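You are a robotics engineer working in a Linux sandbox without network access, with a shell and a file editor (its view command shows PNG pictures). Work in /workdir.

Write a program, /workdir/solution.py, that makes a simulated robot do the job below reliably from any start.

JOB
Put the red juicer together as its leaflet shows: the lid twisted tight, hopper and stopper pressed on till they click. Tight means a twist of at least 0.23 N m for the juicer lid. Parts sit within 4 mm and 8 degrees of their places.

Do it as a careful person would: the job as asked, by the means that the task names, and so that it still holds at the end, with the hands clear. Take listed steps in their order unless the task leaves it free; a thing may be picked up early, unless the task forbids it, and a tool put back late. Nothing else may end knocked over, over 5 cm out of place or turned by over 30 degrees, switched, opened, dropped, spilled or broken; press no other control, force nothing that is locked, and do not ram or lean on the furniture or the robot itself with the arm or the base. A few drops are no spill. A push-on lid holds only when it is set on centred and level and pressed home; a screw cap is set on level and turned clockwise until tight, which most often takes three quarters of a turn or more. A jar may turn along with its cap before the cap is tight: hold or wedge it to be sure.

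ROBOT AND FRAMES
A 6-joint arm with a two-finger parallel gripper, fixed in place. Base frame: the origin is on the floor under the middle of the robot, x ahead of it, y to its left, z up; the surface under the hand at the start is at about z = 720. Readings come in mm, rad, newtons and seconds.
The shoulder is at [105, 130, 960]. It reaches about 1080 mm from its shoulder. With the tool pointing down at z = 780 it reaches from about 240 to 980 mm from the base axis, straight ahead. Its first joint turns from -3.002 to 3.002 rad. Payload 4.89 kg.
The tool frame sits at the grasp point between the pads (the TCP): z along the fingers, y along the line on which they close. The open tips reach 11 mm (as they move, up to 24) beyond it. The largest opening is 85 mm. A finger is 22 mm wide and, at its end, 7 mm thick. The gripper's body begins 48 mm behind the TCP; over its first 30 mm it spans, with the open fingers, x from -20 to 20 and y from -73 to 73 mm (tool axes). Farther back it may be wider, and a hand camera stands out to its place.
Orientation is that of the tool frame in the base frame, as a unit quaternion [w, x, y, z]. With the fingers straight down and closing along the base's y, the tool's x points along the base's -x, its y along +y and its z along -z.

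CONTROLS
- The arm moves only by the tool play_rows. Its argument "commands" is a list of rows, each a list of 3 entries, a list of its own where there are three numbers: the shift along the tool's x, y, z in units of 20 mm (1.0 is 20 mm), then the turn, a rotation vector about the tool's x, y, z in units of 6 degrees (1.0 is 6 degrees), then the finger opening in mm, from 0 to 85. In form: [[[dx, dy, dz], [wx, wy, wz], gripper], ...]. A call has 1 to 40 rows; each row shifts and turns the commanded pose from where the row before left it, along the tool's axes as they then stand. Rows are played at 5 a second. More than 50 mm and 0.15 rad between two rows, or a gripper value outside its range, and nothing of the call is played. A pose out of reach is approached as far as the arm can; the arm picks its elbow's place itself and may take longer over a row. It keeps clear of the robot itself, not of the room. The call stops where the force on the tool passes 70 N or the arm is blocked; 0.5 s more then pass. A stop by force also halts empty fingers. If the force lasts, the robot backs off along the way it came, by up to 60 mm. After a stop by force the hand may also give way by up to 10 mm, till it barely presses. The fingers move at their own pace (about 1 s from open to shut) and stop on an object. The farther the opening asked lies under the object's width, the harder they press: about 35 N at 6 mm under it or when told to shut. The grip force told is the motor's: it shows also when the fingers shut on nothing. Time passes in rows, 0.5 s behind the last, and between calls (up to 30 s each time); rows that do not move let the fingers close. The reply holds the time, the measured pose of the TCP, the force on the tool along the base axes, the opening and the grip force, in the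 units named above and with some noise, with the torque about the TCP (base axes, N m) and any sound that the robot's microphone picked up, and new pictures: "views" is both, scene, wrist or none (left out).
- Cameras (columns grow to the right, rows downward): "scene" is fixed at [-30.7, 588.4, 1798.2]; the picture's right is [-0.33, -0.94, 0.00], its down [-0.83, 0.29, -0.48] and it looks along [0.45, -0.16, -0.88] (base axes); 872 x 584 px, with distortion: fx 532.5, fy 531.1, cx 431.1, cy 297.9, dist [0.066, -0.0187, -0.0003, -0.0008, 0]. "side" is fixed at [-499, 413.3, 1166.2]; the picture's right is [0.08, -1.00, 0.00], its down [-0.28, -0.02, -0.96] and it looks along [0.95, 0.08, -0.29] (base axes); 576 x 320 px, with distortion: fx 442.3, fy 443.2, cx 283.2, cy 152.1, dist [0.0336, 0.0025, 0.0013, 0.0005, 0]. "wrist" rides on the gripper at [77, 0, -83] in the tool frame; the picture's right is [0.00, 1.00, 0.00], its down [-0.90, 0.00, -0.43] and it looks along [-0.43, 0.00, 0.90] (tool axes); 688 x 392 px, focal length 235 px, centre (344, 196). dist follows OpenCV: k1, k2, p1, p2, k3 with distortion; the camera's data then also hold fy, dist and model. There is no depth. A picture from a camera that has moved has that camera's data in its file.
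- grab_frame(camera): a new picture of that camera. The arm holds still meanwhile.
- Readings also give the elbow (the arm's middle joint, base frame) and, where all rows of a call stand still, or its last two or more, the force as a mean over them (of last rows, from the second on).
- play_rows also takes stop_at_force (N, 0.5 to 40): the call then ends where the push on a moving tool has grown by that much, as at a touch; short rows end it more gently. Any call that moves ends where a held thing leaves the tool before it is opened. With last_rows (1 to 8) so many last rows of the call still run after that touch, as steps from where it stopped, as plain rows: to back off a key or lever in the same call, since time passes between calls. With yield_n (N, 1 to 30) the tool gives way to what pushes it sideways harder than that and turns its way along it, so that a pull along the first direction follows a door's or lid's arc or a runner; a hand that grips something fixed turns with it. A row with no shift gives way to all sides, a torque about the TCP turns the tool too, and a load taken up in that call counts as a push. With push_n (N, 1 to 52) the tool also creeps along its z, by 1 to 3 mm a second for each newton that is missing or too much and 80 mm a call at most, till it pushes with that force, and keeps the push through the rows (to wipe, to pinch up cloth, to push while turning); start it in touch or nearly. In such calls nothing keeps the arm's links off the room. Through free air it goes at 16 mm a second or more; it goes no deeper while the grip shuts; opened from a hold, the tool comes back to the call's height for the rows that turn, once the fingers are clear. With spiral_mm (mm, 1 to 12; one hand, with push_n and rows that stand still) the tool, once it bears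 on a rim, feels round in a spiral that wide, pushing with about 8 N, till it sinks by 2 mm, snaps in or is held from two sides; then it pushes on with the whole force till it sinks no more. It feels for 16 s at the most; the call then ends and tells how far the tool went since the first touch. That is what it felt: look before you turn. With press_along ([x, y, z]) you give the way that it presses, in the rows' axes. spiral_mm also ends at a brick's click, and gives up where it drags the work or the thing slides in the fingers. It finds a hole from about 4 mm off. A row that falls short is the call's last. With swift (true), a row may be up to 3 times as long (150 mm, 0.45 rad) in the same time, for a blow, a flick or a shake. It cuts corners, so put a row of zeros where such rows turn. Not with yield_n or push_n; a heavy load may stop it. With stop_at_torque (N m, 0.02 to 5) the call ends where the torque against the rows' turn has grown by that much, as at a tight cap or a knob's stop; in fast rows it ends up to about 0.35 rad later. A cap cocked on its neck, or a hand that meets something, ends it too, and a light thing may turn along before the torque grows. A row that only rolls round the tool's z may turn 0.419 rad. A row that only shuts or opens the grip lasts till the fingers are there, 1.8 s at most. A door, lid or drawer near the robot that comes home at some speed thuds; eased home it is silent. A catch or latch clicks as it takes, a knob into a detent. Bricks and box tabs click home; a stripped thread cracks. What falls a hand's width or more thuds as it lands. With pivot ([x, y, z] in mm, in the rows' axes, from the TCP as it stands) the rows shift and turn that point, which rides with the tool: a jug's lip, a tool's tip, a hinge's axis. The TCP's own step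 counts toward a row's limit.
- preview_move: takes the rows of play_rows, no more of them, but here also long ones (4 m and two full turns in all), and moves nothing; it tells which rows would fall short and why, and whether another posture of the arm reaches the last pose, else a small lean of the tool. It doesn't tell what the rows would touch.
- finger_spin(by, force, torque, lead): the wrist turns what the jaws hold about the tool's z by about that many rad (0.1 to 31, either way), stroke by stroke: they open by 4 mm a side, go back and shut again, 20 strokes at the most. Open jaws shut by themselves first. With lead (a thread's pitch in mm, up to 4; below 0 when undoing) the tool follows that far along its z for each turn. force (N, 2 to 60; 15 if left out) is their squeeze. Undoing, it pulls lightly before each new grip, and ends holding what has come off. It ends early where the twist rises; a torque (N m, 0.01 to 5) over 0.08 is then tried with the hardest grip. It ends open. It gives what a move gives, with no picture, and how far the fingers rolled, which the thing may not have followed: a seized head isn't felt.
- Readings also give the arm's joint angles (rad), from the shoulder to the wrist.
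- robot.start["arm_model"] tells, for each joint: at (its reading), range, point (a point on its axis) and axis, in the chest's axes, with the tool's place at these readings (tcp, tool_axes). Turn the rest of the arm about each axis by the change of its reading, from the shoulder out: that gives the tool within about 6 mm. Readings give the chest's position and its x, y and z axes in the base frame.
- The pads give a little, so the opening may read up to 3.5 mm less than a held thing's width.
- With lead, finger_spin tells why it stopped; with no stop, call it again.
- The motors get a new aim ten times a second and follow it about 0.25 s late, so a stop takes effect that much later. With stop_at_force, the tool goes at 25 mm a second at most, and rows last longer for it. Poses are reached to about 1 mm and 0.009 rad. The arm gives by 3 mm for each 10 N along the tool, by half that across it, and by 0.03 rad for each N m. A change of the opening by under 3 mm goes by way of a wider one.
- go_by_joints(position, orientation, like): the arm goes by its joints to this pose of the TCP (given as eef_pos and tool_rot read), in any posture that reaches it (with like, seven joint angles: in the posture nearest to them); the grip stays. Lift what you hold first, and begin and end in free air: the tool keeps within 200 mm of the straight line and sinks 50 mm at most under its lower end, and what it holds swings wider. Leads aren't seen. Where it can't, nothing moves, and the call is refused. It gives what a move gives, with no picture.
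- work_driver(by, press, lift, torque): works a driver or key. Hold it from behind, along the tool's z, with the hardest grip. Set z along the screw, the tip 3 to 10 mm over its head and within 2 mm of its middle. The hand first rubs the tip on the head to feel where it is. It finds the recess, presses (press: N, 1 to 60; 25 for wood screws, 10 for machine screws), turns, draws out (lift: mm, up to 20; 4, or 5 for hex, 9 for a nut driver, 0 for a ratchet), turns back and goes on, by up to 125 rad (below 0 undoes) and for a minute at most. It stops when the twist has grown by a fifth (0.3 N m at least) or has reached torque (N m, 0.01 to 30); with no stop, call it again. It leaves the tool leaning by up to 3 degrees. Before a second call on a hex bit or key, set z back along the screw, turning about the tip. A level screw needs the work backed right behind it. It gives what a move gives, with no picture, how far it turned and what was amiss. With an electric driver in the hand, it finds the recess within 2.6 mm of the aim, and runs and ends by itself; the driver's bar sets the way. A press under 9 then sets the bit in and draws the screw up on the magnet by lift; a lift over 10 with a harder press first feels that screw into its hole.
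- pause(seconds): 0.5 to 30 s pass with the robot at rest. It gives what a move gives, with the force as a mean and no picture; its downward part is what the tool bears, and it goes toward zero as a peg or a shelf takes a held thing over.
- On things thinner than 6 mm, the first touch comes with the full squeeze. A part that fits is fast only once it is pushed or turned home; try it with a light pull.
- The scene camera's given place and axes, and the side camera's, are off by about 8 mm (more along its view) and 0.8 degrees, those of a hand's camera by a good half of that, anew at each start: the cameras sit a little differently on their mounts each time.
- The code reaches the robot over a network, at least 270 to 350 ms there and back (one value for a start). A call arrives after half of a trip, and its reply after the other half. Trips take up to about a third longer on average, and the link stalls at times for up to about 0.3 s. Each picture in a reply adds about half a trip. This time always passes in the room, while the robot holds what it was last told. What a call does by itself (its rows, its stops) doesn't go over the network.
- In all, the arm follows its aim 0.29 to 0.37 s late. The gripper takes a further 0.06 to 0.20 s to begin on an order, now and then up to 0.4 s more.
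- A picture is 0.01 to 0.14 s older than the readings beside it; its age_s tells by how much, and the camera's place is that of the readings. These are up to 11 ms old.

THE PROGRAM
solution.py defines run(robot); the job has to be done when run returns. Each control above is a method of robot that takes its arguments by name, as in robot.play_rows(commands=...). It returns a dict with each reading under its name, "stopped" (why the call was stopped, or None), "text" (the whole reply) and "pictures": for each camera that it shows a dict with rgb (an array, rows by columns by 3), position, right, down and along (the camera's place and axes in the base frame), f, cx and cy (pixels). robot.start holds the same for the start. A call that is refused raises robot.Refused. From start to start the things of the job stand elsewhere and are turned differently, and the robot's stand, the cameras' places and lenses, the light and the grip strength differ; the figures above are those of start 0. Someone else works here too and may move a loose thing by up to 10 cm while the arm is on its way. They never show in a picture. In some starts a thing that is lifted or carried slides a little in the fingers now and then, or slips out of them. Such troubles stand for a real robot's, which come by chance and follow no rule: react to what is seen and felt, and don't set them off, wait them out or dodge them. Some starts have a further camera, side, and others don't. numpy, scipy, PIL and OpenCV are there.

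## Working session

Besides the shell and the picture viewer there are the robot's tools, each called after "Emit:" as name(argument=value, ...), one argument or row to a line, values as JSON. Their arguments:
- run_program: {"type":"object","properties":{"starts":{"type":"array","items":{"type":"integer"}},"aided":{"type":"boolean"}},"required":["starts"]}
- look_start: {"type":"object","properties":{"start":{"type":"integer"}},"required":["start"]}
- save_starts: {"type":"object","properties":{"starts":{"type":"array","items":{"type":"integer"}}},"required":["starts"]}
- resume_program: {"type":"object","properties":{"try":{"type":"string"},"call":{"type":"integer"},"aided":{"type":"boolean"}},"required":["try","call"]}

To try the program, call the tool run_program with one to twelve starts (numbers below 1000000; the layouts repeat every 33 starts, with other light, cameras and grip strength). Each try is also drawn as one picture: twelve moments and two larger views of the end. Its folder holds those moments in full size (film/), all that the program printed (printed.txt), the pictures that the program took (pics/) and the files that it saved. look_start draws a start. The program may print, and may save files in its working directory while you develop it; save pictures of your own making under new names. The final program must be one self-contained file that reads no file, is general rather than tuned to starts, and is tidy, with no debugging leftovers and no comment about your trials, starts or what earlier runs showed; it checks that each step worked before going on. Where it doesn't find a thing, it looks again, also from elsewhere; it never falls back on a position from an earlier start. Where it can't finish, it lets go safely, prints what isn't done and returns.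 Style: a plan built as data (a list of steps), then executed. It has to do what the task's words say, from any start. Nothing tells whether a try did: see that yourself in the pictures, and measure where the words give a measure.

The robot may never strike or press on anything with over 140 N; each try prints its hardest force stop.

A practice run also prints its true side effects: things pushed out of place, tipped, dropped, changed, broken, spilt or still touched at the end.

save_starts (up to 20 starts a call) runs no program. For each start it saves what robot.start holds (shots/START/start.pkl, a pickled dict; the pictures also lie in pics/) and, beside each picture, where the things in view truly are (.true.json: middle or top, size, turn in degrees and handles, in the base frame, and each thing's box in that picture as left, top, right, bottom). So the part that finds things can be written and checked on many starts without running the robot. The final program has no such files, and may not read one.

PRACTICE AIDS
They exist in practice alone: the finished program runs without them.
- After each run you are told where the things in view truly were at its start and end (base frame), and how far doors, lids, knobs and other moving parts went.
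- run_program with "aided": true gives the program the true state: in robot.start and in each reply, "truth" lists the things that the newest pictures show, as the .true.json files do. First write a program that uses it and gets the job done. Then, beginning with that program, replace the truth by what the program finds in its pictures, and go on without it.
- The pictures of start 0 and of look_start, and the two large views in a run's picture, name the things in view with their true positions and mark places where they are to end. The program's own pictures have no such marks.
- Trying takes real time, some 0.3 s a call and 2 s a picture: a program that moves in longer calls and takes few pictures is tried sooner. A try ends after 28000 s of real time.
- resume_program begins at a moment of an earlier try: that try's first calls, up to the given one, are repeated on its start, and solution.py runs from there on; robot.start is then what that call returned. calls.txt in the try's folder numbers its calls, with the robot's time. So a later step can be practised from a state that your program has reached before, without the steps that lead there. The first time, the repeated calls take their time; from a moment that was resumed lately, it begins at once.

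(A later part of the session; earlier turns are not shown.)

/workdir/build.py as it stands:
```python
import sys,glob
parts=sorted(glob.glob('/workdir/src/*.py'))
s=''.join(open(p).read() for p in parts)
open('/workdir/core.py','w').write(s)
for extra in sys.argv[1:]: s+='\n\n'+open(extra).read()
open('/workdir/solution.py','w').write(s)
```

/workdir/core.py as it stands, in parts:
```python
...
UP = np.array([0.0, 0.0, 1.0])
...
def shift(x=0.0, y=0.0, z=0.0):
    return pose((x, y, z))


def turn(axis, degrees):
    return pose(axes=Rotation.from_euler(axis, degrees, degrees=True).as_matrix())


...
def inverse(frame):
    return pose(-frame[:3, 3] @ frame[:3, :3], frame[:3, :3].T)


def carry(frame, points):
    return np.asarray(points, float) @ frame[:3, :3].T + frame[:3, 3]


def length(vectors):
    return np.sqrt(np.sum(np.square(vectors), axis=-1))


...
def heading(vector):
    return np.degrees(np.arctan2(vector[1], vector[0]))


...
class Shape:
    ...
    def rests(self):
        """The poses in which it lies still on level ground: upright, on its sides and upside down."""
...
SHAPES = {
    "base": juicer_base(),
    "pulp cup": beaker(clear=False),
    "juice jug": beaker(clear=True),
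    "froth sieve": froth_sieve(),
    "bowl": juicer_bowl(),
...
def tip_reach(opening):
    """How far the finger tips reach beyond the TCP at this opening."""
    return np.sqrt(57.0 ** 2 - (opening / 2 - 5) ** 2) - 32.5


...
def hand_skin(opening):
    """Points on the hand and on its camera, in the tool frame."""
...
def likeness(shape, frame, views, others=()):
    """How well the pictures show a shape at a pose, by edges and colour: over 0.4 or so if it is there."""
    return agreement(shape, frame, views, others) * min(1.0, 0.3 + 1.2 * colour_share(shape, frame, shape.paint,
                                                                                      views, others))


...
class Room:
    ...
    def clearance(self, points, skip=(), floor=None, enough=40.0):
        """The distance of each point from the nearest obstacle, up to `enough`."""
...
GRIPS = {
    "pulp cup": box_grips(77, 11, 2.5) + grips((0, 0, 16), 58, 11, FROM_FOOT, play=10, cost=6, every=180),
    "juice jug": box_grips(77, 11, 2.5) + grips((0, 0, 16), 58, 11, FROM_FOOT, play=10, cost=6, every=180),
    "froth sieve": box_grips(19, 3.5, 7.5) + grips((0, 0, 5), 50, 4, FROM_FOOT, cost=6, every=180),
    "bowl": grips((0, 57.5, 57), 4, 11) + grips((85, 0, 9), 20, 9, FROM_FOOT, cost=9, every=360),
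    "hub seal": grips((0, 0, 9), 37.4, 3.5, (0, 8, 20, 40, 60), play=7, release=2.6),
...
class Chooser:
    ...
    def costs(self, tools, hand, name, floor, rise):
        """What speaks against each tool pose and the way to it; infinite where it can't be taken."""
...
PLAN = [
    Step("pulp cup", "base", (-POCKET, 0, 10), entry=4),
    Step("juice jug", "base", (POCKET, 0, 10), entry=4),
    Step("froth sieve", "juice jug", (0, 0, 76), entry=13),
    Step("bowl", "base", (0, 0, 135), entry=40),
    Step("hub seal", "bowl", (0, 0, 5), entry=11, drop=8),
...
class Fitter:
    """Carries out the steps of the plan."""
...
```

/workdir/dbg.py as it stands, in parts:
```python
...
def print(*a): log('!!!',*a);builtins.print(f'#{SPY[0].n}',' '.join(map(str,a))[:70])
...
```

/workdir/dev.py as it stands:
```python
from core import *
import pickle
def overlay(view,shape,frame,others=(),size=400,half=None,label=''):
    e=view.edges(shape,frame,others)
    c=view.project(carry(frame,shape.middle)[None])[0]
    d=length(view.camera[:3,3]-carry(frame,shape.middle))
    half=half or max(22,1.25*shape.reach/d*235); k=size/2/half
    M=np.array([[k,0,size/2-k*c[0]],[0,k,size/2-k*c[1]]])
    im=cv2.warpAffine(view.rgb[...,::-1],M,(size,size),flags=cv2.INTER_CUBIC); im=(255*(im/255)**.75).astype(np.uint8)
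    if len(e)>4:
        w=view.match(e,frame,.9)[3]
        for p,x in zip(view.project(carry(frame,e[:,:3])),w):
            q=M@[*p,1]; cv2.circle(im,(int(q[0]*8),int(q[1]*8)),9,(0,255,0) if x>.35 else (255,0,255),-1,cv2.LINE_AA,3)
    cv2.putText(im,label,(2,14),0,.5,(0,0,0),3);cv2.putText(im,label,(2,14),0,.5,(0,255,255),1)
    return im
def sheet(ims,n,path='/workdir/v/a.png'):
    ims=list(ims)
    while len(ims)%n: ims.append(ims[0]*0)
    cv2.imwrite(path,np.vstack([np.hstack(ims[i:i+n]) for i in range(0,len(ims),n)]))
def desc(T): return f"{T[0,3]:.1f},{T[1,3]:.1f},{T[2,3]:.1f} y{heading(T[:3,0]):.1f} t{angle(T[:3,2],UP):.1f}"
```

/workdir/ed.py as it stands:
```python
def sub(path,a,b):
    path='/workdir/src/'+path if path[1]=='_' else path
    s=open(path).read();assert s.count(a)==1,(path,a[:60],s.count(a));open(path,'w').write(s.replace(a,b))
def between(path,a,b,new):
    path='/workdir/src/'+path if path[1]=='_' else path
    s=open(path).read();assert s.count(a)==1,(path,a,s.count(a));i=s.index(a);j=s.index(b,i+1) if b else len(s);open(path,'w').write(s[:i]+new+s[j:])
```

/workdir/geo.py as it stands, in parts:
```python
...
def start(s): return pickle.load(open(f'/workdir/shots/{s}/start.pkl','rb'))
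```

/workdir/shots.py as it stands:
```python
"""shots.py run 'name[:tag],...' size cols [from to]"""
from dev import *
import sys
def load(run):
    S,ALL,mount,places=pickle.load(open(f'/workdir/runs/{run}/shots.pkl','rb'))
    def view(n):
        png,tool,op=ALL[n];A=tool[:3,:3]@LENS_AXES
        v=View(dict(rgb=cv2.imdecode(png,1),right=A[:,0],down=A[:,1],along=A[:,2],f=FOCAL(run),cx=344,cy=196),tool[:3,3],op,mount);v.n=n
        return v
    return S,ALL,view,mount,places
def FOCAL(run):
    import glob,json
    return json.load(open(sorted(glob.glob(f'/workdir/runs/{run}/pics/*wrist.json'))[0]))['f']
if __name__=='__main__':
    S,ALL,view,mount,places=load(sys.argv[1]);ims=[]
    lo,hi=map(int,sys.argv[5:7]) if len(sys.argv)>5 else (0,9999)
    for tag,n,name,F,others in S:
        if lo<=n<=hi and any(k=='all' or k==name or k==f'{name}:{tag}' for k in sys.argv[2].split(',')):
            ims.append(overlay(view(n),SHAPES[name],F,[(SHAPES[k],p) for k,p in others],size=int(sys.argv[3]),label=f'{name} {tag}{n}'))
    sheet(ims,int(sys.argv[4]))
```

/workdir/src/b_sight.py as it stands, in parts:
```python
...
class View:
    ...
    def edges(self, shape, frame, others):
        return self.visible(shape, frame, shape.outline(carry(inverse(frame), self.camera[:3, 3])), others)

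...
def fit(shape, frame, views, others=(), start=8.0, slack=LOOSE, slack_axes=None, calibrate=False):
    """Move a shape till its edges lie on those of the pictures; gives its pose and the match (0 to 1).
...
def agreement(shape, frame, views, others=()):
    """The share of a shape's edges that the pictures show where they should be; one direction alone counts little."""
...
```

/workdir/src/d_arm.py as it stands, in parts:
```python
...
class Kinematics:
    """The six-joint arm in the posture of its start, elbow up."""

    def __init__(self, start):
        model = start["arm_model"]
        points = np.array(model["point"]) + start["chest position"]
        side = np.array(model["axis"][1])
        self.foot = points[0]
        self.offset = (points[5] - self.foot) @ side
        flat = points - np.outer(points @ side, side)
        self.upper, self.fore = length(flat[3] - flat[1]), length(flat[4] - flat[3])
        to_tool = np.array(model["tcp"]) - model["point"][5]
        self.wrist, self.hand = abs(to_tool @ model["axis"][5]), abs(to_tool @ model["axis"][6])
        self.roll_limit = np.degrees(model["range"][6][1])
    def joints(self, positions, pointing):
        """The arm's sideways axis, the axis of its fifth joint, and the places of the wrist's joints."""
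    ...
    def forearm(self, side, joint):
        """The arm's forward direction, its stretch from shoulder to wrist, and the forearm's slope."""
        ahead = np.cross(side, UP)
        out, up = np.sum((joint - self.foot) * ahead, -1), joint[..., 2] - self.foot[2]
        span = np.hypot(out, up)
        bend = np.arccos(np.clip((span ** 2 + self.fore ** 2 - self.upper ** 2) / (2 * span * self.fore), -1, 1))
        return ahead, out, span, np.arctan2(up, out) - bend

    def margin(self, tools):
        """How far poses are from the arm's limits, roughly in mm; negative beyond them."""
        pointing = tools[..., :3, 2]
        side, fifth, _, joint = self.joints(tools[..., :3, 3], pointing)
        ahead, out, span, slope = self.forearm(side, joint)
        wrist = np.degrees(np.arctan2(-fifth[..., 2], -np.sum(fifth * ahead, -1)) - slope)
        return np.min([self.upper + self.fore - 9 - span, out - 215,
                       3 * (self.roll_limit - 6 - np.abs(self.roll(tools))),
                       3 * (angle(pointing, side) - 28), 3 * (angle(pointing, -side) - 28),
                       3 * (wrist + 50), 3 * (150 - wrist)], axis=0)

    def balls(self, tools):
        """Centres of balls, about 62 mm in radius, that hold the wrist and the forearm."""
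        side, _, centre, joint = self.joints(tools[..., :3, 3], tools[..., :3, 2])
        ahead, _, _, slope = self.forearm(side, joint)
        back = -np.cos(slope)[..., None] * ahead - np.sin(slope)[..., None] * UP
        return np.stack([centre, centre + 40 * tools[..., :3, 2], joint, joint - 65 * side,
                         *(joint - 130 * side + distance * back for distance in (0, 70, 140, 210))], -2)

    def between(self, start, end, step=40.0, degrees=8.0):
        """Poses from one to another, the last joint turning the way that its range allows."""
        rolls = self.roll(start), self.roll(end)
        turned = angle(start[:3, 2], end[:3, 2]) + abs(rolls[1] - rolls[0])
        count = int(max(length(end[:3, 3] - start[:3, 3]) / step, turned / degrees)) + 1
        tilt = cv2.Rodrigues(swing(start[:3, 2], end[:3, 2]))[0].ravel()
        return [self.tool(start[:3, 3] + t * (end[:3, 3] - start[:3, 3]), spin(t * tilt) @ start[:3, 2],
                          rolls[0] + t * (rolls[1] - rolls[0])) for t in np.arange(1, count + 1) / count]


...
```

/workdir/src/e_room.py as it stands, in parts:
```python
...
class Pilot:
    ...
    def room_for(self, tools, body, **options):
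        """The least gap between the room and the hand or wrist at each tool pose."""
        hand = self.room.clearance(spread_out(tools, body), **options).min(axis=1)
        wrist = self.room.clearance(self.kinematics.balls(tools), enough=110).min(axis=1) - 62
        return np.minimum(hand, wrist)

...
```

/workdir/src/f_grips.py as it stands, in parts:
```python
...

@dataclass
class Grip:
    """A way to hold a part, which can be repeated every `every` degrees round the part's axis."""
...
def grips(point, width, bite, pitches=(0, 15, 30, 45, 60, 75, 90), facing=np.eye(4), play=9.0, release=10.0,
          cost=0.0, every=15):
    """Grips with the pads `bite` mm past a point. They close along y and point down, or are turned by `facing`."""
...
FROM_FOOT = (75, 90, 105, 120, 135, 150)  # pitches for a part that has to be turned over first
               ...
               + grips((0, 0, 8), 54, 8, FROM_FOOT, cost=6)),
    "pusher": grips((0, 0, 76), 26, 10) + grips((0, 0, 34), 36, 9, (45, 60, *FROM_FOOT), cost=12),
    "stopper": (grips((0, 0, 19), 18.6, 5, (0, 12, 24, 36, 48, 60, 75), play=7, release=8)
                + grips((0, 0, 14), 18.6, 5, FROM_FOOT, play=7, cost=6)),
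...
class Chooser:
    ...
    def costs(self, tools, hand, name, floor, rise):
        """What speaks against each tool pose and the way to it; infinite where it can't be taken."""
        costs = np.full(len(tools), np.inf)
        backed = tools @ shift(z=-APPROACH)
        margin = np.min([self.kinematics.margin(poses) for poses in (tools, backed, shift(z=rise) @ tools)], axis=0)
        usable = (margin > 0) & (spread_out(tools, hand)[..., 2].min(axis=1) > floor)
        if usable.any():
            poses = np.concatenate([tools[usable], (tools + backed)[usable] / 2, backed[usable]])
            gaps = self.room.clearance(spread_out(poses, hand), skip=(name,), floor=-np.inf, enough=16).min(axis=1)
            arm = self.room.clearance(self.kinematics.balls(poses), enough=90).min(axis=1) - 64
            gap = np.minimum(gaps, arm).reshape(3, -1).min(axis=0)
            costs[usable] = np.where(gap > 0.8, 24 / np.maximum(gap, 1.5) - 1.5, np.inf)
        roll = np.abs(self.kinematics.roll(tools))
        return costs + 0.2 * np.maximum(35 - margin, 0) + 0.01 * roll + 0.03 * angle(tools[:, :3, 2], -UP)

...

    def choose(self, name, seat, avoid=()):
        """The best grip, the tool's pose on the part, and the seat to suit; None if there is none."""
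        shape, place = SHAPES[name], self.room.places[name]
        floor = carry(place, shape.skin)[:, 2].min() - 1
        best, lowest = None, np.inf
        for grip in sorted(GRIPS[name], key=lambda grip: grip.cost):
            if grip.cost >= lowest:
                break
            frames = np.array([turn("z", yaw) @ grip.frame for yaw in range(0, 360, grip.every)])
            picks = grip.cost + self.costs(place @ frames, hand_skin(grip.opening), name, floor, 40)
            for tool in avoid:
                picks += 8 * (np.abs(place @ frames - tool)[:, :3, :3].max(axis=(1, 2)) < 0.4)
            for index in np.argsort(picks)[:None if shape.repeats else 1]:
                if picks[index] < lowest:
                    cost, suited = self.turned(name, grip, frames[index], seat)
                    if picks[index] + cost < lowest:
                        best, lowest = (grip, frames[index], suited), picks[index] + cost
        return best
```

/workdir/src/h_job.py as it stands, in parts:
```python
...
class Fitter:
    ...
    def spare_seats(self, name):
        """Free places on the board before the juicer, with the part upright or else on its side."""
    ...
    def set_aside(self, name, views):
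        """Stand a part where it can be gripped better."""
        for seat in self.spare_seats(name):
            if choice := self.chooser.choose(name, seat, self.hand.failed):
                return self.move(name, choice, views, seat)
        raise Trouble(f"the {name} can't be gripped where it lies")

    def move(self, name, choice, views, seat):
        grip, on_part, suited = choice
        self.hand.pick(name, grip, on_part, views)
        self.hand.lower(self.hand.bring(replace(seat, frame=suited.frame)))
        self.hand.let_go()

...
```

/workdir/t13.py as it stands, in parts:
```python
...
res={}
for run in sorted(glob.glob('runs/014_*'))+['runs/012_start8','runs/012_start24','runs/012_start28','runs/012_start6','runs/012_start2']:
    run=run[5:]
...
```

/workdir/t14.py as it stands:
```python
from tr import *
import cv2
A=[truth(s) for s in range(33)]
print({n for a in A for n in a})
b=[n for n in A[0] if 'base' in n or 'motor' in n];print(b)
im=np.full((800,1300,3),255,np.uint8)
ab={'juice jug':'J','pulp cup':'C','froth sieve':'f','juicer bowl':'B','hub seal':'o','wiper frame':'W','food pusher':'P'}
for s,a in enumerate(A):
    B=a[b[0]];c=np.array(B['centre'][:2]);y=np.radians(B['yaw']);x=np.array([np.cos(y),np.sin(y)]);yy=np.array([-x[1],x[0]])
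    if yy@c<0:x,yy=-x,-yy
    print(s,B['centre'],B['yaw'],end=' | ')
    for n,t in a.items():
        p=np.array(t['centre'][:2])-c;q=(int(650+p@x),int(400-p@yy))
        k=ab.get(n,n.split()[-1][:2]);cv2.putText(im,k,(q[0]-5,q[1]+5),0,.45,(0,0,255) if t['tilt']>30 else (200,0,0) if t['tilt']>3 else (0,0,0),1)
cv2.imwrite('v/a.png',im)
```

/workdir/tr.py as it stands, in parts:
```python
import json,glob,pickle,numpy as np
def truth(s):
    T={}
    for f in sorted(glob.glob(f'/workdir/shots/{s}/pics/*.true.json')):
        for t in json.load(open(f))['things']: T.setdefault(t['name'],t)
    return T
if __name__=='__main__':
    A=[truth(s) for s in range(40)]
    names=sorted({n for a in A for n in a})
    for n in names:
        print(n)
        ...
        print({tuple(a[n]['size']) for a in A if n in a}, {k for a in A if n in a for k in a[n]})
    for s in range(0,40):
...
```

View /workdir/v/a.png

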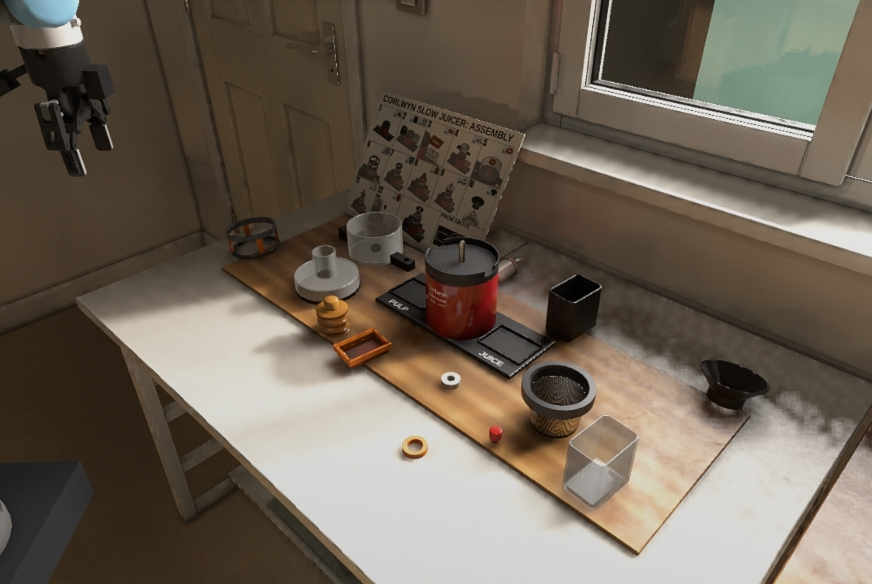

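```bash
cd /workdir; sed -i "s/^b=.*/b=['oak board']/; s/    B=a\[b\[0\]\];/    if b[0] not in a: print(s,'no board');continue\n    B=a[b[0]];/; s/print(s,B\['centre'\],B\['yaw'\],end=' | ')/print(s,B['centre'][:2],B['yaw'],B['size'][:2],a.get('juicer base',{}).get('centre',[])[:2],end=' | ')/" t14.py; python3 t14.py
```

```text
{'food pusher', 'oak board', 'strainer cone', 'juicer auger', 'drip stopper', 'packing ring', 'juice jug', 'juicer bowl', 'pulp cup', 'froth sieve', 'feed hopper', 'juicer base', 'wiper frame', 'juicer lid', 'hub seal'}
0 no board
1 no board
2 no board
3 [469.0, 525.0] -45.0 [980.0, 334.0] [501.0, 543.0] | 4 no board
5 [469.0, 596.0] -45.0 [980.0, 334.0] [501.0, 614.0] | 6 [610.0, 455.0] -45.0 [980.0, 334.0] [642.0, 472.0] | 7 no board
8 no board
9 no board
10 [575.0, 490.0] -45.0 [980.0, 334.0] [607.0, 508.0] | 11 no board
12 no board
13 [540.0, 455.0] -45.0 [980.0, 334.0] [571.0, 472.0] | 14 [540.0, 455.0] -45.0 [980.0, 334.0] [571.0, 472.0] | 15 no board
16 [504.0, 561.0] -45.0 [980.0, 334.0] [536.0, 578.0] | 17 [504.0, 490.0] -45.0 [980.0, 334.0] [536.0, 508.0] | 18 no board
19 no board
20 no board
21 [469.0, 455.0] -45.0 [980.0, 334.0] [501.0, 472.0] | 22 [398.0, 525.0] -45.0 [980.0, 334.0] [430.0, 543.0] | 23 no board
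24 no board
25 no board
26 no board
27 no board
28 no board
29 no board
30 no board
31 no board
32 no board
```

View /workdir/v/a.png

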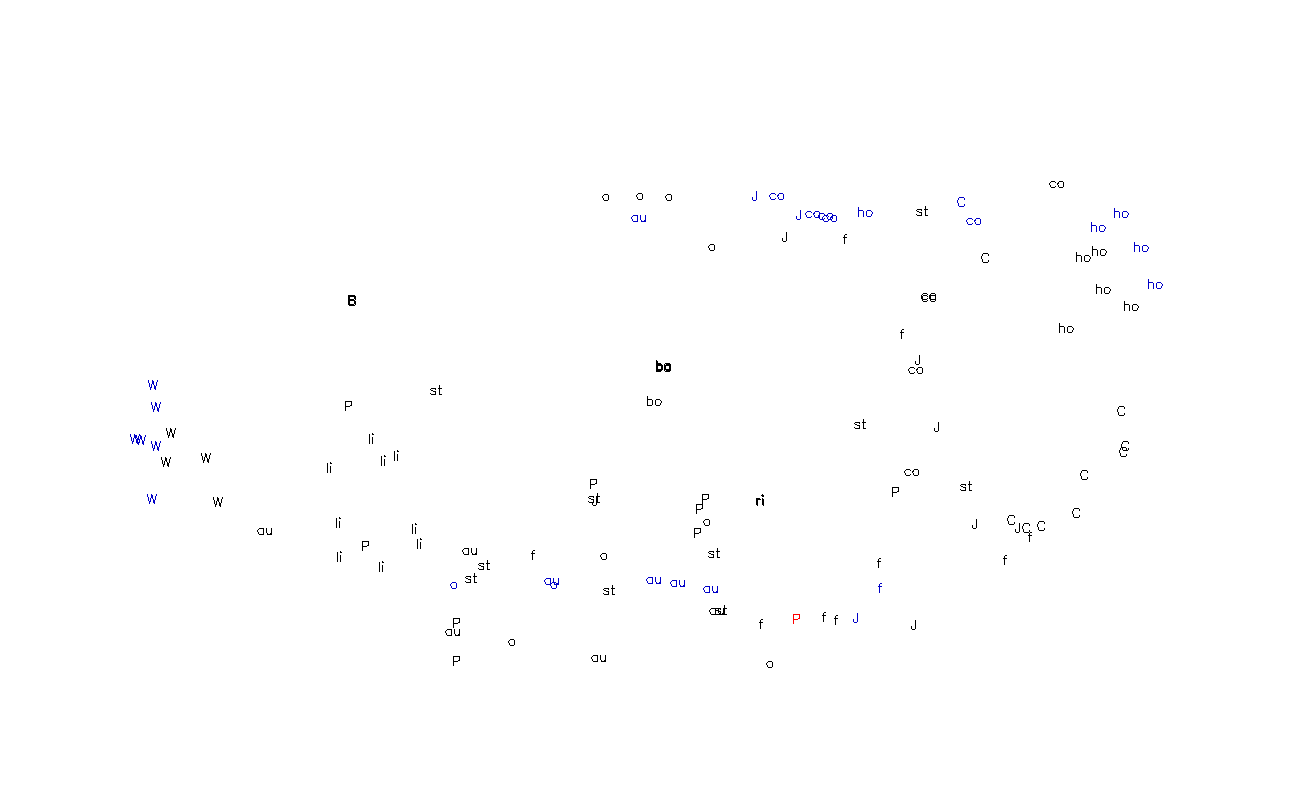

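```bash
cd /workdir; cat > t15.py <<'EOF'
import sys,time
from dev import *
class R: start=pickle.load(open(f'shots/32/start.pkl','rb'))
f=Fitter(R)
base=shift(677,507,728)@turn('z',-45);f.room.bench=base
HS={}
def can(name,place):
    f.room.places={'base':base,name:place};sh=SHAPES[name]
    if f.room.clearance(carry(place,sh.skin),skip=(name,),floor=-np.inf).min()<8: return ' '
    floor=carry(place,sh.skin)[:,2].min()-1
    for g in sorted(GRIPS[name],key=lambda g:g.cost):
        fr=np.array([turn('z',y)@g.frame for y in range(0,360,g.every)])
        if g.opening not in HS: HS[g.opening]=hand_skin(g.opening)
        if np.isfinite(f.chooser.costs(place@fr,HS[g.opening],name,floor,40).min()): return '.'
    return 'X'
out=[]
cases=[(n,np.eye(4)) for n in ('pulp cup','froth sieve','hub seal','strainer','auger','hopper','pusher','stopper')]+[('pusher',turn('z',y)@shift(-44,0,0)@SHAPES['pusher'].rests()[1]) for y in (0,45,90,135,180,225,270,315)]
for name,rest in cases:
    out.append([f'{name} {heading(rest[:3,2]):.0f}'.ljust(26)]+[''.join(can(name,base@shift(a,b,-4)@rest) for a in range(-200,521,30)).ljust(26) for b in range(230,60,-25)])
for i in range(0,len(out),4):
    for r in zip(*out[i:i+4]): print('|'.join(r))
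EOF
time python3 t15.py
```

```text
pulp cup 0                |froth sieve 0             |hub seal 0                |strainer 0                
      ....X......XXXXXXXX |      XXXXX..X.XXXXXXXXXX |     XXXXXXXXXXXXXXXXXXXX |      ...........XXXXXXXX 
      .............XXXXXX |      XXXXX.......XXXXXXX |     XXXXX......XXXXXXXXX |      .............XXXXXX 
      ..............XXXXX |      ...X..........XXXXX |     XXX..........XXXXXXX |      ...............XXXX 
      ................XXX |      X...............XXX |     .X.............XXXXX |      .................XX 
.......X...............XX |.......X...............XX |......XX..............XXX |     ...................X 
........................X |......XXX...............X |......XXX..............XX |.            ............ 
              ........... |              ........... |.             ..........X |              ........... 
auger 0                   |hopper 0                  |pusher 0                  |stopper 0                 
     ..XX.......XXXXXXXXX |      .............XXXXXX |     ...X.......XXXXXXXXX |     XXXX.X....XXXXXXXXXX 
     ..............XXXXXX |      ...............XXXX |     .............XXXXXXX |     XX..........XXXXXXXX 
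     ...............XXXXX |      ................XXX |     ...............XXXXX |     X.............XXXXXX 
     .................XXX |      ..................X |     .................XXX |     ................XXXX 
.......................XX |......................... |.......................XX |.......X...............XX 
......................... |.....    ................ |......................... |......XX................X 
              ........... |              ........... |.             ........... |.            ............ 
pusher 0                  |pusher 45                 |pusher 90                 |pusher 135                
      XXXXXXXXXXXXXXXXXXX |      XXXXXXXXXXXXXXXXXXX |     XXXXXXX....XXXXXXXXX |      XXX.XXXXXXXXXXXXXXX 
      XXX.XXXXXXXXXXXXXXX |      XXXXXXXXX...XXXXXXX |     XXXXX........XXXXXXX |      XX.....XXXXXXXXXXXX 
      .........XXXXXXXXXX |      ..XXXX........XXXXX |     XXX............XXXXX |      .........XXXXXXXXXX 
      ...........XXXXXXXX |     XX...............XXX |     XXX.............XXXX |      X..........XXXXXXXX 
.....X.............XXXXXX |.......................XX |     XXX...............XX |...................XXXXXX 
......X.............XXXXX |..            ........... |.             ..........X |             ........XXXX 
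              ........XXX |.             ........... |.             ........... |              ........XXX 
pusher 180                |pusher -135               |pusher -90                |pusher -45                
      XXXXXXXXXXXXXXXXXXX |      XXXXXXX..XXXXXXXXXX |     XXX..........XXXXXXX |      X....X..XXXXXXXXXXX 
      XXXXXX.XXXXXXXXXXXX |      XXX.X.........XXXXX |     XXX............XXXXX |      ..........XXXXXXXXX 
      ..XXXX.....XXXXXXXX |     XX...............XXX |     ................XXXX |      ............XXXXXXX 
     ...............XXXXX |     .X................XX |     XXX..............XXX |      .............XXXXXX 
......................XXX |    ..................... |     ...................X |     ................XXXX 
.......X...............XX |..            ........... |.            ............ |            ..........XXX 
              ........... |.             ........... |.             ........... |             ..........XX 
real	0m46.029s
user	0m47.412s
sys	0m0.144s
```

```bash
cd /workdir; cat > /tmp/e.py <<'EOF'
from ed import *
between('src/d_arm.py','    def balls(self, tools):','    def between(','''    def balls(self, tools):
        """Centres of balls of radius `GIRTH` that hold the wrist and the forearm."""
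        pointing = tools[..., :3, 2]
        side, fifth, centre, joint = self.joints(tools[..., :3, 3], pointing)
        ahead, _, _, slope = self.forearm(side, joint)
        back = -np.cos(slope)[..., None] * ahead - np.sin(slope)[..., None] * UP
        links = [(centre, pointing, (-22, 15, 50)), (joint, fifth, (-60, -20, 22)), (joint, -side, (40, 80, 120, 158)),
                 (joint - 128 * side, back, (45, 90, 135, 180, 225))]
        return np.stack([start + distance * way for start, way, distances in links for distance in distances], -2)

''')
sub('src/d_arm.py','''elbow up."""

''','''elbow up."""

    GIRTH = 50.0

''')
sub('src/d_arm.py','self.roll_limit - 6 -','self.roll_limit - 4 -')
sub('src/e_room.py','enough=110).min(axis=1) - 62','enough=100).min(axis=1) - Kinematics.GIRTH')
sub('src/f_grips.py','''            arm = self.room.clearance(self.kinematics.balls(poses), enough=90).min(axis=1) - 64
            gap = np.minimum(gaps, arm).reshape(3, -1).min(axis=0)''','''            arm = self.room.clearance(self.kinematics.balls(poses), enough=80).min(axis=1) - Kinematics.GIRTH
            gap = np.minimum(gaps, arm - 4).reshape(3, -1).min(axis=0)''')
sub('src/f_grips.py','''    "pusher": grips((0, 0, 76), 26, 10) + grips((0, 0, 34), 36, 9, (45, 60, *FROM_FOOT), cost=12),
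''','''    "pusher": (grips((0, 0, 76), 26, 10) + grips((0, 0, 34), 36, 9, (45, 60, *FROM_FOOT), cost=12)
               + grips((0, 0, 13), 36, 7, FROM_FOOT, play=7, cost=16)),
''')
sub('src/f_grips.py','''@dataclass
class Seat:''','''def awkward(grip):
    """Grips in between the usual ones, for a part that none of those can reach."""
    pads = shift(z=tip_reach(grip.width) - 6)
    return [replace(grip, frame=grip.frame @ pads @ turn("y", pitch) @ shift(z=-1.5) @ inverse(pads),
                    opening=grip.width + 12, cost=grip.cost + 40, every=6 if grip.every < 90 else grip.every)
            for pitch in (-5, 0, 5)]


GRIPS = {name: usual + [other for grip in usual for other in awkward(grip)] for name, usual in GRIPS.items()}


@dataclass
class Seat:''')
EOF
PYTHONPATH=. python3 /tmp/e.py; python3 build.py dbg.py; time python3 t15.py
```

```text
pulp cup 0                |froth sieve 0             |hub seal 0                |strainer 0                
      ...........XXXXXXXX |      XXXX......XXXXXXXXX |     XXX.......XXXXXXXXXX |      ............XXXXXXX 
      .............XXXXXX |      X.X..........XXXXXX |     X............XXXXXXX |      ..............XXXXX 
      ...............XXXX |      ..............XXXXX |     ...............XXXXX |      ...............XXXX 
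      ................XXX |      ................XXX |     ................XXXX |      .................XX 
.......................XX |.......................XX |.......................XX |     ...................X 
........................X |......XX................X |......XX................X |.            ............ 
              ........... |              ........... |.             ........... |              ........... 
auger 0                   |hopper 0                  |pusher 0                  |stopper 0                 
     ............XXXXXXXX |      .............XXXXXX |     ...........XXXXXXXXX |     XXX........XXXXXXXXX 
     ..............XXXXXX |      ...............XXXX |     .............XXXXXXX |     X............XXXXXXX 
     ................XXXX |      ................XXX |     ...............XXXXX |     ...............XXXXX 
     .................XXX |      ..................X |     .................XXX |     ................XXXX 
........................X |......................... |.......................XX |.......................XX 
......................... |.....    ................ |......................... |.......X................X 
              ........... |              ........... |.             ........... |.            ............ 
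pusher 0                  |pusher 45                 |pusher 90                 |pusher 135                
      XXX....XXXXXXXXXXXX |      XXXXX..X....XXXXXXX |     XXX..........XXXXXXX |      ......XXXXXXXXXXXXX 
      XX........XXXXXXXXX |      ..............XXXXX |     ...............XXXXX |      .........XXXXXXXXXX 
      ............XXXXXXX |      ................XXX |     ................XXXX |      ...........XXXXXXXX 
      .............XXXXXX |     ..................XX |     ..................XX |      .............XXXXXX 
.....................XXXX |......................... |     ...................X |.....................XXXX 
.......................XX |..            ........... |.             ........... |             ..........XX 
              ..........X |.             ........... |.             ........... |              ........... 
pusher 180                |pusher -135               |pusher -90                |pusher -45                
      XXXXXX....XXXXXXXXX |      XX..........XXXXXXX |     ..X..........XXXXXXX |      ..........XXXXXXXXX 
      XX.X........XXXXXXX |      ..............XXXXX |     ...............XXXXX |      ............XXXXXXX 
      ..............XXXXX |     .................XXX |     .................XXX |      ..............XXXXX 
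     .................XXX |     ..................XX |     ..................XX |      ................XXX 
.......................XX |    ..................... |     ...................X |     ..................XX 
......................... |..            ........... |.            ............ |            ............X 
              ........... |.             ........... |.             ........... |             ............ 
real	3m4.126s
user	3m10.300s
sys	0m0.632s
```

```bash
cd /workdir; cat > /tmp/e.py <<'EOF'
from ed import *
between('src/f_grips.py','def awkward(grip):','@dataclass\nclass Seat:','''def awkward(usual):
    """Shallow grips in between the usual ones, for a part that none of those can reach."""
    return [replace(grip, frame=grip.frame @ pads @ turn("y", pitch) @ shift(z=-1.5) @ inverse(pads),
                    opening=grip.width + 12, every=6 if grip.every < 90 else grip.every)
            for grip in usual for pads in [shift(z=tip_reach(grip.width) - 6)] for pitch in (-5, 0, 5)]


''')
sub('src/f_grips.py','def choose(self, name, seat, avoid=()):','def choose(self, name, seat, avoid=(), among=None):')
sub('src/f_grips.py','sorted(GRIPS[name], key','sorted(among or GRIPS[name], key')
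sub('src/h_job.py','''        for seat in self.spare_seats(name):
            if choice := self.chooser.choose(name, seat, self.hand.failed):
                return self.move(name, choice, views, seat)
''','''        for among in (GRIPS[name], awkward(GRIPS[name])):
            for seat in self.spare_seats(name):
                if choice := self.chooser.choose(name, seat, self.hand.failed, among):
                    return self.move(name, choice, views, seat)
''')
EOF
PYTHONPATH=. python3 /tmp/e.py; python3 build.py dbg.py; cat lg.sh; sed -n '/===== pulp cup/,/===== juice jug/p' runs/014_start14/log.txt | cut -c1-230
```

```text
#!/bin/bash
# lg.sh run from to
sed -n "/^===== $2/,/^===== $3/p" runs/$1/log.txt | sed -e 's/the force on the tool changed by as much as was asked/FORCE/' -e 's/; the commanded pose.*got//' -e 's/; the commanded pose is now the measured one//' -e "s/{'stop_at_force': /{/" -e 's/\([0-9]\.[0-9][0-9]\)[0-9]\{4,\}/\1/g' | cut -c1-${W:-330}
===== pulp cup
  #30 play10P  [872.6,324.3,863.9]F[-0.1,0.4,0.2] w85.1
  #31 play15P  [882.1,322.3,862.9]F[0.4,-0.7,-0.2] w85.1
measure pulp cup 877.5,318.8,728.1 y34 t0.0 0.63
pick pulp cup w58 pitch0 roll-22
  #32 play17P  [877.3,318.9,861.8]F[0.0,-0.3,0.0] w78.4
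measure pulp cup 877.5,318.6,728.1 y35 t0.0 0.62
  #33 play1 stop6 [878.0,319.1,821.5]F[0.4,0.4,0.4] w78.4
  #34 play2P stop6 [877.1,318.4,813.9]F[-0.2,-0.1,-0.6] w78.4
  #35 play4  [877.0,318.5,814.0]F[0.1,-0.1,0.5] w57.7
  #36 play3P  [877.1,318.7,848.7]F[-0.7,-0.7,-0.4] w57.7
inhand [0.3,-0.4,-0.5]r[-0.1,0.1,0.7] at 877.3,318.6,763.0 y35 t0.2 0.65
  #37 play25P  [489.3,553.9,843.9]F[0.0,-0.2,-1.6] w57.7
inhand [-0.1,-0.5,-0.4]r[-0.1,0.3,0.1] at 488.8,553.3,758.3 y-46 t0.3 0.6
lower 489.8,553.4,738.0 y-45 t0.0 drop 0.0
  #38 play2 stop6 [490.0,554.1,830.2]F[0.3,-0.1,0.1] w57.7
  #39 play2 stop6 [490.0,554.1,830.2]F[0.6,0.2,0.2] w57.7
  #40 play2P stop5 [490.2,554.5,824.1]F[0.2,0.5,1.3] w57.7 stopped in row 2: FORCE
inhand [-0.3,-0.5,-0.3]r[-0.0,0.4,0.2] at 489.6,554.2,738.6 y-45 t0.4 0.59
lowered [-0.7,0.5,0.7]r[-0.1,0.4,0.1]
  #41 play3  [490.2,554.5,824.0]F[0.2,0.3,0.6] w67.8
  #42 play1 stop12 [489.9,554.3,868.7]F[0.1,0.1,0.0] w67.8
  #43 play2P  [491.3,559.1,872.0]F[0.1,-0.1,-0.6] w85.3
  #44 play27P  [504.3,574.6,868.7]F[-0.3,0.2,0.4] w84.8
measure pulp cup 492.5,552.9,824.6 y-45 t178.7 0.67
SITS pulp cup False [ 1.3  1.6 -1.3] tilt 178.7 yaw 0.4 click False
!!! the pulp cup does not sit in its place
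  #45 play1 stop12 [513.5,587.5,911.4]F[0.4,0.5,-0.2] w84.8
===== pulp cup
  #46 play5P  [497.8,561.1,870.7]F[0.0,0.0,0.0] w84.8
  #47 play24P  [489.9,558.3,871.3]F[0.4,0.8,-0.5] w84.8
measure pulp cup 490.3,553.8,739.0 y-45 t0.0 0.53
SITS pulp cup True [0.  0.6 1. ] tilt 0.0 yaw 0.1 click False
SITS pulp cup True [0.  0.6 1. ] tilt 0.0 yaw 0.1 click False
===== juice jug
```

```bash
cd /workdir; for s in 9 23; do echo "=== $s"; grep -n -B4 -A7 -E 'slipped|held thing left' runs/014_start$s/log.txt | cut -d- -f2- | cut -c1-200; done | head -120
```

```text
=== 9
measure juice jug 609.7,396.2,727.7 y79 t0.0 0.67
  #34 play1 stop6 [610.0,398.1,822.8]F[-0.6,-0.2,-0.3] w77.7
  #35 play2P stop6 [609.8,396.3,813.1]F[-0.2,0.2,-0.1] w77.7
  #36 play4  [609.8,396.3,813.3]F[-0.3,0.6,0.1] w58.0
0.2,0.8,-0.5] w0.0 stopped in row 3: the held thing left the tool
55:!!! the juice jug has slipped out
  #38 play1 stop12 [610.4,396.3,893.2]F[0.4,1.1,0.6] w0.0
  #39 play3P  [618.9,454.4,930.8]F[-0.8,0.2,-0.2] w79.7
  #40 play15P  [550.5,389.2,930.4]F[-0.1,1.0,-0.4] w85.0
search_round juice jug [609. 396. 728.] 320 True 608.1,395.9,727.9 y79 t0.4
===== juice jug
  #41 play6P  [602.0,397.9,860.5]F[-0.2,-0.4,0.7] w85.0
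  #42 play15P  [611.9,401.2,861.1]F[0.0,0.4,0.7] w85.0
-
  #74 play2P stop6 [300.2,831.8,797.7]F[0.7,0.0,0.6] w21.9
  #75 play4  [300.1,831.5,797.0]F[-1.2,0.0,0.3] w4.7
  #76 play3P  [300.9,831.4,832.4]F[-0.3,-0.7,-1.4]T[-0.12,-0.13,-0.01] w4.7
inhand [1.2,0.4,0.7]r[0.0,-0.2,-0.8] at 262.8,872.0,762.2 y-47 t0.7 0.58
1.5,0.4]T[0.07,0.12,0.01] w0.0 stopped in row 8: the held thing left the tool
124:!!! the arm was stopped on its way (stopped in row 8: the held thing left the tool; the commanded pose is now the measured one)
  #78 play1 stop12 [353.7,752.7,973.7]F[-0.4,0.8,-0.3] w0.0
  #79 play4P  [276.8,747.9,931.8]F[-0.5,-0.3,-0.1] w85.0
  #80 play15P  [291.3,841.4,928.6]F[0.0,-1.0,0.6] w85.0
search_round bowl [319. 791. 728.] 320 True 292.7,833.1,727.3 y-48 t0.4
===== bowl
  #81 play2P  [280.2,857.3,896.7]F[-0.4,0.7,1.1] w85.0
  #82 play15P  [274.6,812.7,897.3]F[-0.2,0.3,0.6] w85.0
-
  #151 play2P stop6 [599.7,673.0,801.6]F[-0.3,-0.2,0.3] w43.7
  #152 play4  [599.8,673.0,802.0]F[0.2,-0.5,0.3] w26.1
  #153 play3P  [600.8,672.1,836.4]F[-0.2,-0.4,-0.9] w26.1
inhand [0.3,0.4,-1.6]r[-0.5,-0.2,0.0] at 593.4,665.5,758.7 y-40 t10.1 0.57
1.2,-0.1,2.4] w0.1 stopped in row 8: the held thing left the tool
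254:!!! the arm was stopped on its way (stopped in row 8: the held thing left the tool; the commanded pose is now the measured one)
  #155 play1 stop12 [566.6,638.5,1069.0]F[0.2,0.6,-0.1] w0.1
  #156 play9P  [592.3,604.7,931.7]F[-0.5,0.1,0.2] w85.5
  #157 play30P  [536.8,688.9,926.3]F[-0.2,0.3,0.3] w85.5
search_round auger [559. 635. 728.] 320 True 602.3,678.5,720.2 y0 t0.3
===== auger
  #158 play8P  [604.7,677.6,826.1]F[0.5,-0.2,0.1] w85.5
  #159 play26P  [600.0,683.2,826.5]F[0.3,0.2,0.0] w85.5
=== 23
  #94 play2P stop6 [267.7,499.2,748.6]F[0.0,0.0,-0.1] w51.2
  #95 play4  [267.8,499.1,748.7]F[0.1,-0.4,0.9] w37.2
  #96 play3P  [268.3,499.1,783.1]F[-0.1,-0.1,-1.1] w37.2
inhand [0.8,0.7,0.4]r[0.5,-0.8,-0.2] at 269.2,499.0,755.2 y-45 t0.7 0.66
0.5] w0.0 heard: thud stopped in row 18: the held thing left the tool
161:!!! the arm was stopped on its way (stopped in row 18: the held thing left the tool; the commanded pose is now the measured one)
  #98 play1 stop12 [524.2,573.1,1021.2]F[-0.3,-0.1,-0.5] w0.0
  #99 play8P  [508.4,615.4,939.2]F[0.3,0.7,0.1] w84.9
  #100 play16P  [451.0,499.3,916.6]F[0.9,-0.5,0.1] w84.9
search_round hub seal [524. 574. 728.] 320 True 439.4,548.7,728.6 y0 t2.2
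===== hub seal
  #101 play28P  [419.0,536.9,780.9]F[-0.3,0.1,0.0] w84.9
  #102 play37P  [406.5,537.8,846.1]F[-0.2,1.2,0.2] w84.9
-
  #226 play1 stop6 [455.4,256.3,762.9]F[0.0,-0.4,0.4] w44.4
  #227 play2P stop6 [457.7,260.4,754.3]F[-0.4,-0.2,0.5] w44.4
  #228 play4  [457.6,260.4,754.4]F[-0.4,-0.2,1.1] w25.6
  #229 play3P  [456.7,260.1,789.1]F[0.0,0.1,0.6] w4.5
384:!!! the pusher has slipped out
0.7,-0.4,0.0] w0.1 stopped in row 1: the held thing left the tool
  #231 play7P  [535.9,375.8,931.7]F[0.0,-0.6,0.0] w85.0
  #232 play15P  [449.5,324.3,932.8]F[-0.7,1.0,0.8] w85.0
search_round pusher [513. 317. 728.] 320 True 508.3,313.4,737.3 y-130 t85.6
===== pusher
  #233 play7P  [473.9,280.4,816.5]F[-0.5,0.4,0.3] w85.0
  #234 play15P  [479.3,280.1,816.7]F[0.6,0.0,0.6] w85.0
measure pusher 507.7,313.7,738.1 y-144 t84.9 0.56
```

```bash
cd /workdir; cat > t16.py <<'EOF'
import shots,sys,glob
from dev import *
def ev(sh,F,vs,o):
    a=agreement(sh,F,vs,o);n=sum(len(v.edges(sh,F,o)) for v in vs);return a,n
rows={}
for run in sorted(glob.glob('runs/014_*'))+sorted(glob.glob('runs/011_*')):
    run=run[5:]
    S,ALL,view,mount,places=shots.load(run)
    M=[x for x in S if x[0]=='m']
    pairs=[(a,b) for a,b in zip(M,M[1:]) if a[2]==b[2] and np.allclose(a[3],b[3])]
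    if sys.argv[1]=='twin':
      for a,b in pairs:
        name=a[2]
        if name not in('pulp cup','juice jug'): continue
        sh=SHAPES[name];vs=[view(a[1]),view(b[1])];o=[(SHAPES[k],p) for k,p in a[4] if length(p[:2,3]-a[3][:2,3])<330]
        fl=lambda F:F@shift(*sh.middle)@turn('x',180)@shift(*-sh.middle)
        F=a[3] if a[3][2,2]>0 else fl(a[3])
        F=fit(sh,F,vs,o,6)[0];G=fit(sh,fl(F),vs,o,6)[0]
        (s,n),(t,m)=ev(sh,F,vs,o),ev(sh,G,vs,o)
        rows.setdefault(name,[]).append(f'{t-s:+.2f}/{(t-.25)*m/((s-.25)*n):.2f}')
    else:
      placed=[(a,b) for a,b in pairs if a[3][2,3]>745]
      for k,st in enumerate(PLAN):
        if k<3 or st.part not in places or places[st.part][2,3]<800: continue
        prev=[(a,b) for a,b in placed if a[2]==PLAN[k-1].part]
        if not prev: continue
        a,b=prev[-1];sh=SHAPES[st.part];vs=[view(a[1]),view(b[1])]
        o=[(SHAPES[q],p) for q,p in a[4]+[(a[2],a[3])] if q!=st.part and length(p[:2,3]-a[3][:2,3])<330]
        F,_=fit(sh,places[st.part],vs,o,6)
        mine=[(a,b) for a,b in placed if a[2]==st.part][-1]
        vs2=[view(mine[0][1]),view(mine[1][1])]
        rows.setdefault(st.part,[]).append(f'{100*likeness(sh,F,vs,o):.0f}/{100*likeness(sh,mine[0][3],vs2,o):.0f}')
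for k,v in rows.items(): print(k,' '.join(v))
EOF
python3 t16.py twin > v/tw.txt & python3 t16.py seat; wait; cat v/tw.txt
```

```text
bowl 18/64 8/64 17/65 14/62 18/59 16/67 16/62 13/65 13/62 16/64 13/66 10/65 13/59 14/65
hub seal 4/67 3/72 1/68 5/68 3/70 4/69 4/69 4/69 4/66 3/64 4/42 2/58 0/67
wiper frame 19/63 16/62 12/66 18/66 18/39 11/63 14/58 17/62 15/64 16/51 10/49 10/62 16/57
strainer 22/68 28/69 16/72 26/71 22/58 19/69 15/67 20/72 22/62 19/73 20/69 25/66 23/63
auger 5/64 5/64 6/69 5/64 5/51 6/72 6/59 5/72 5/61 6/70 4/60 4/55 5/57
lid 11/65 6/69 10/64 9/68 8/66 11/55 10/63 8/67 8/62 12/64 10/66 10/65 6/70
hopper 11/74 8/68 9/74 12/70 8/62 5/67 7/68 13/72 6/67 7/75 8/77 6/71 9/65
pusher 15/74 20/71 16/68 15/68 17/59 18/64 18/72 12/64 14/70 19/66 14/73 19/71 12/64
stopper 8/63 8/68 8/54 13/68 8/56 8/73 11/65 5/67 9/68 11/72 4/68 8/60 6/69
pulp cup -0.01/0.67 +0.05/0.79 +0.04/0.78 +0.05/0.76 +0.07/0.81 -0.03/0.54 +0.00/0.68 +0.04/0.76 +0.01/0.70 -0.04/0.63 +0.08/0.84 +0.02/0.67 +0.04/0.79 +0.06/0.80 +0.06/0.80 -0.03/0.62 +0.06/0.80 -0.02/0.62 +0.03/0.76 +0.02/0.74 +0.02/0.71 +0.04/0.62 +0.07/0.79 -0.03/0.63 +0.06/0.79 -0.02/0.62 +0.00/0.68 +0.04/0.77 +0.05/0.81 -0.01/0.67 -0.02/0.65 +0.05/0.75
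juice jug +0.06/0.81 -0.02/0.66 +0.00/0.69 +0.03/0.76 +0.01/0.72 -0.03/0.64 +0.01/0.70 -0.02/0.65 -0.01/0.67 -0.02/0.64 -0.01/0.67 +0.01/0.69 +0.02/0.75 -0.02/0.66 +0.02/0.73 +0.02/0.69 -0.01/0.69 +0.02/0.70 -0.00/0.68 +0.00/0.69 -0.02/0.62 -0.00/0.70 -0.00/0.66 -0.07/-1.27 -0.02/1.55 -0.07/-4.29 -0.01/1.36 +0.04/0.72 -0.02/1.47 -0.00/0.68 +0.09/0.83 -0.03/0.65 +0.02/0.71 -0.00/0.70 -0.02/0.65
```

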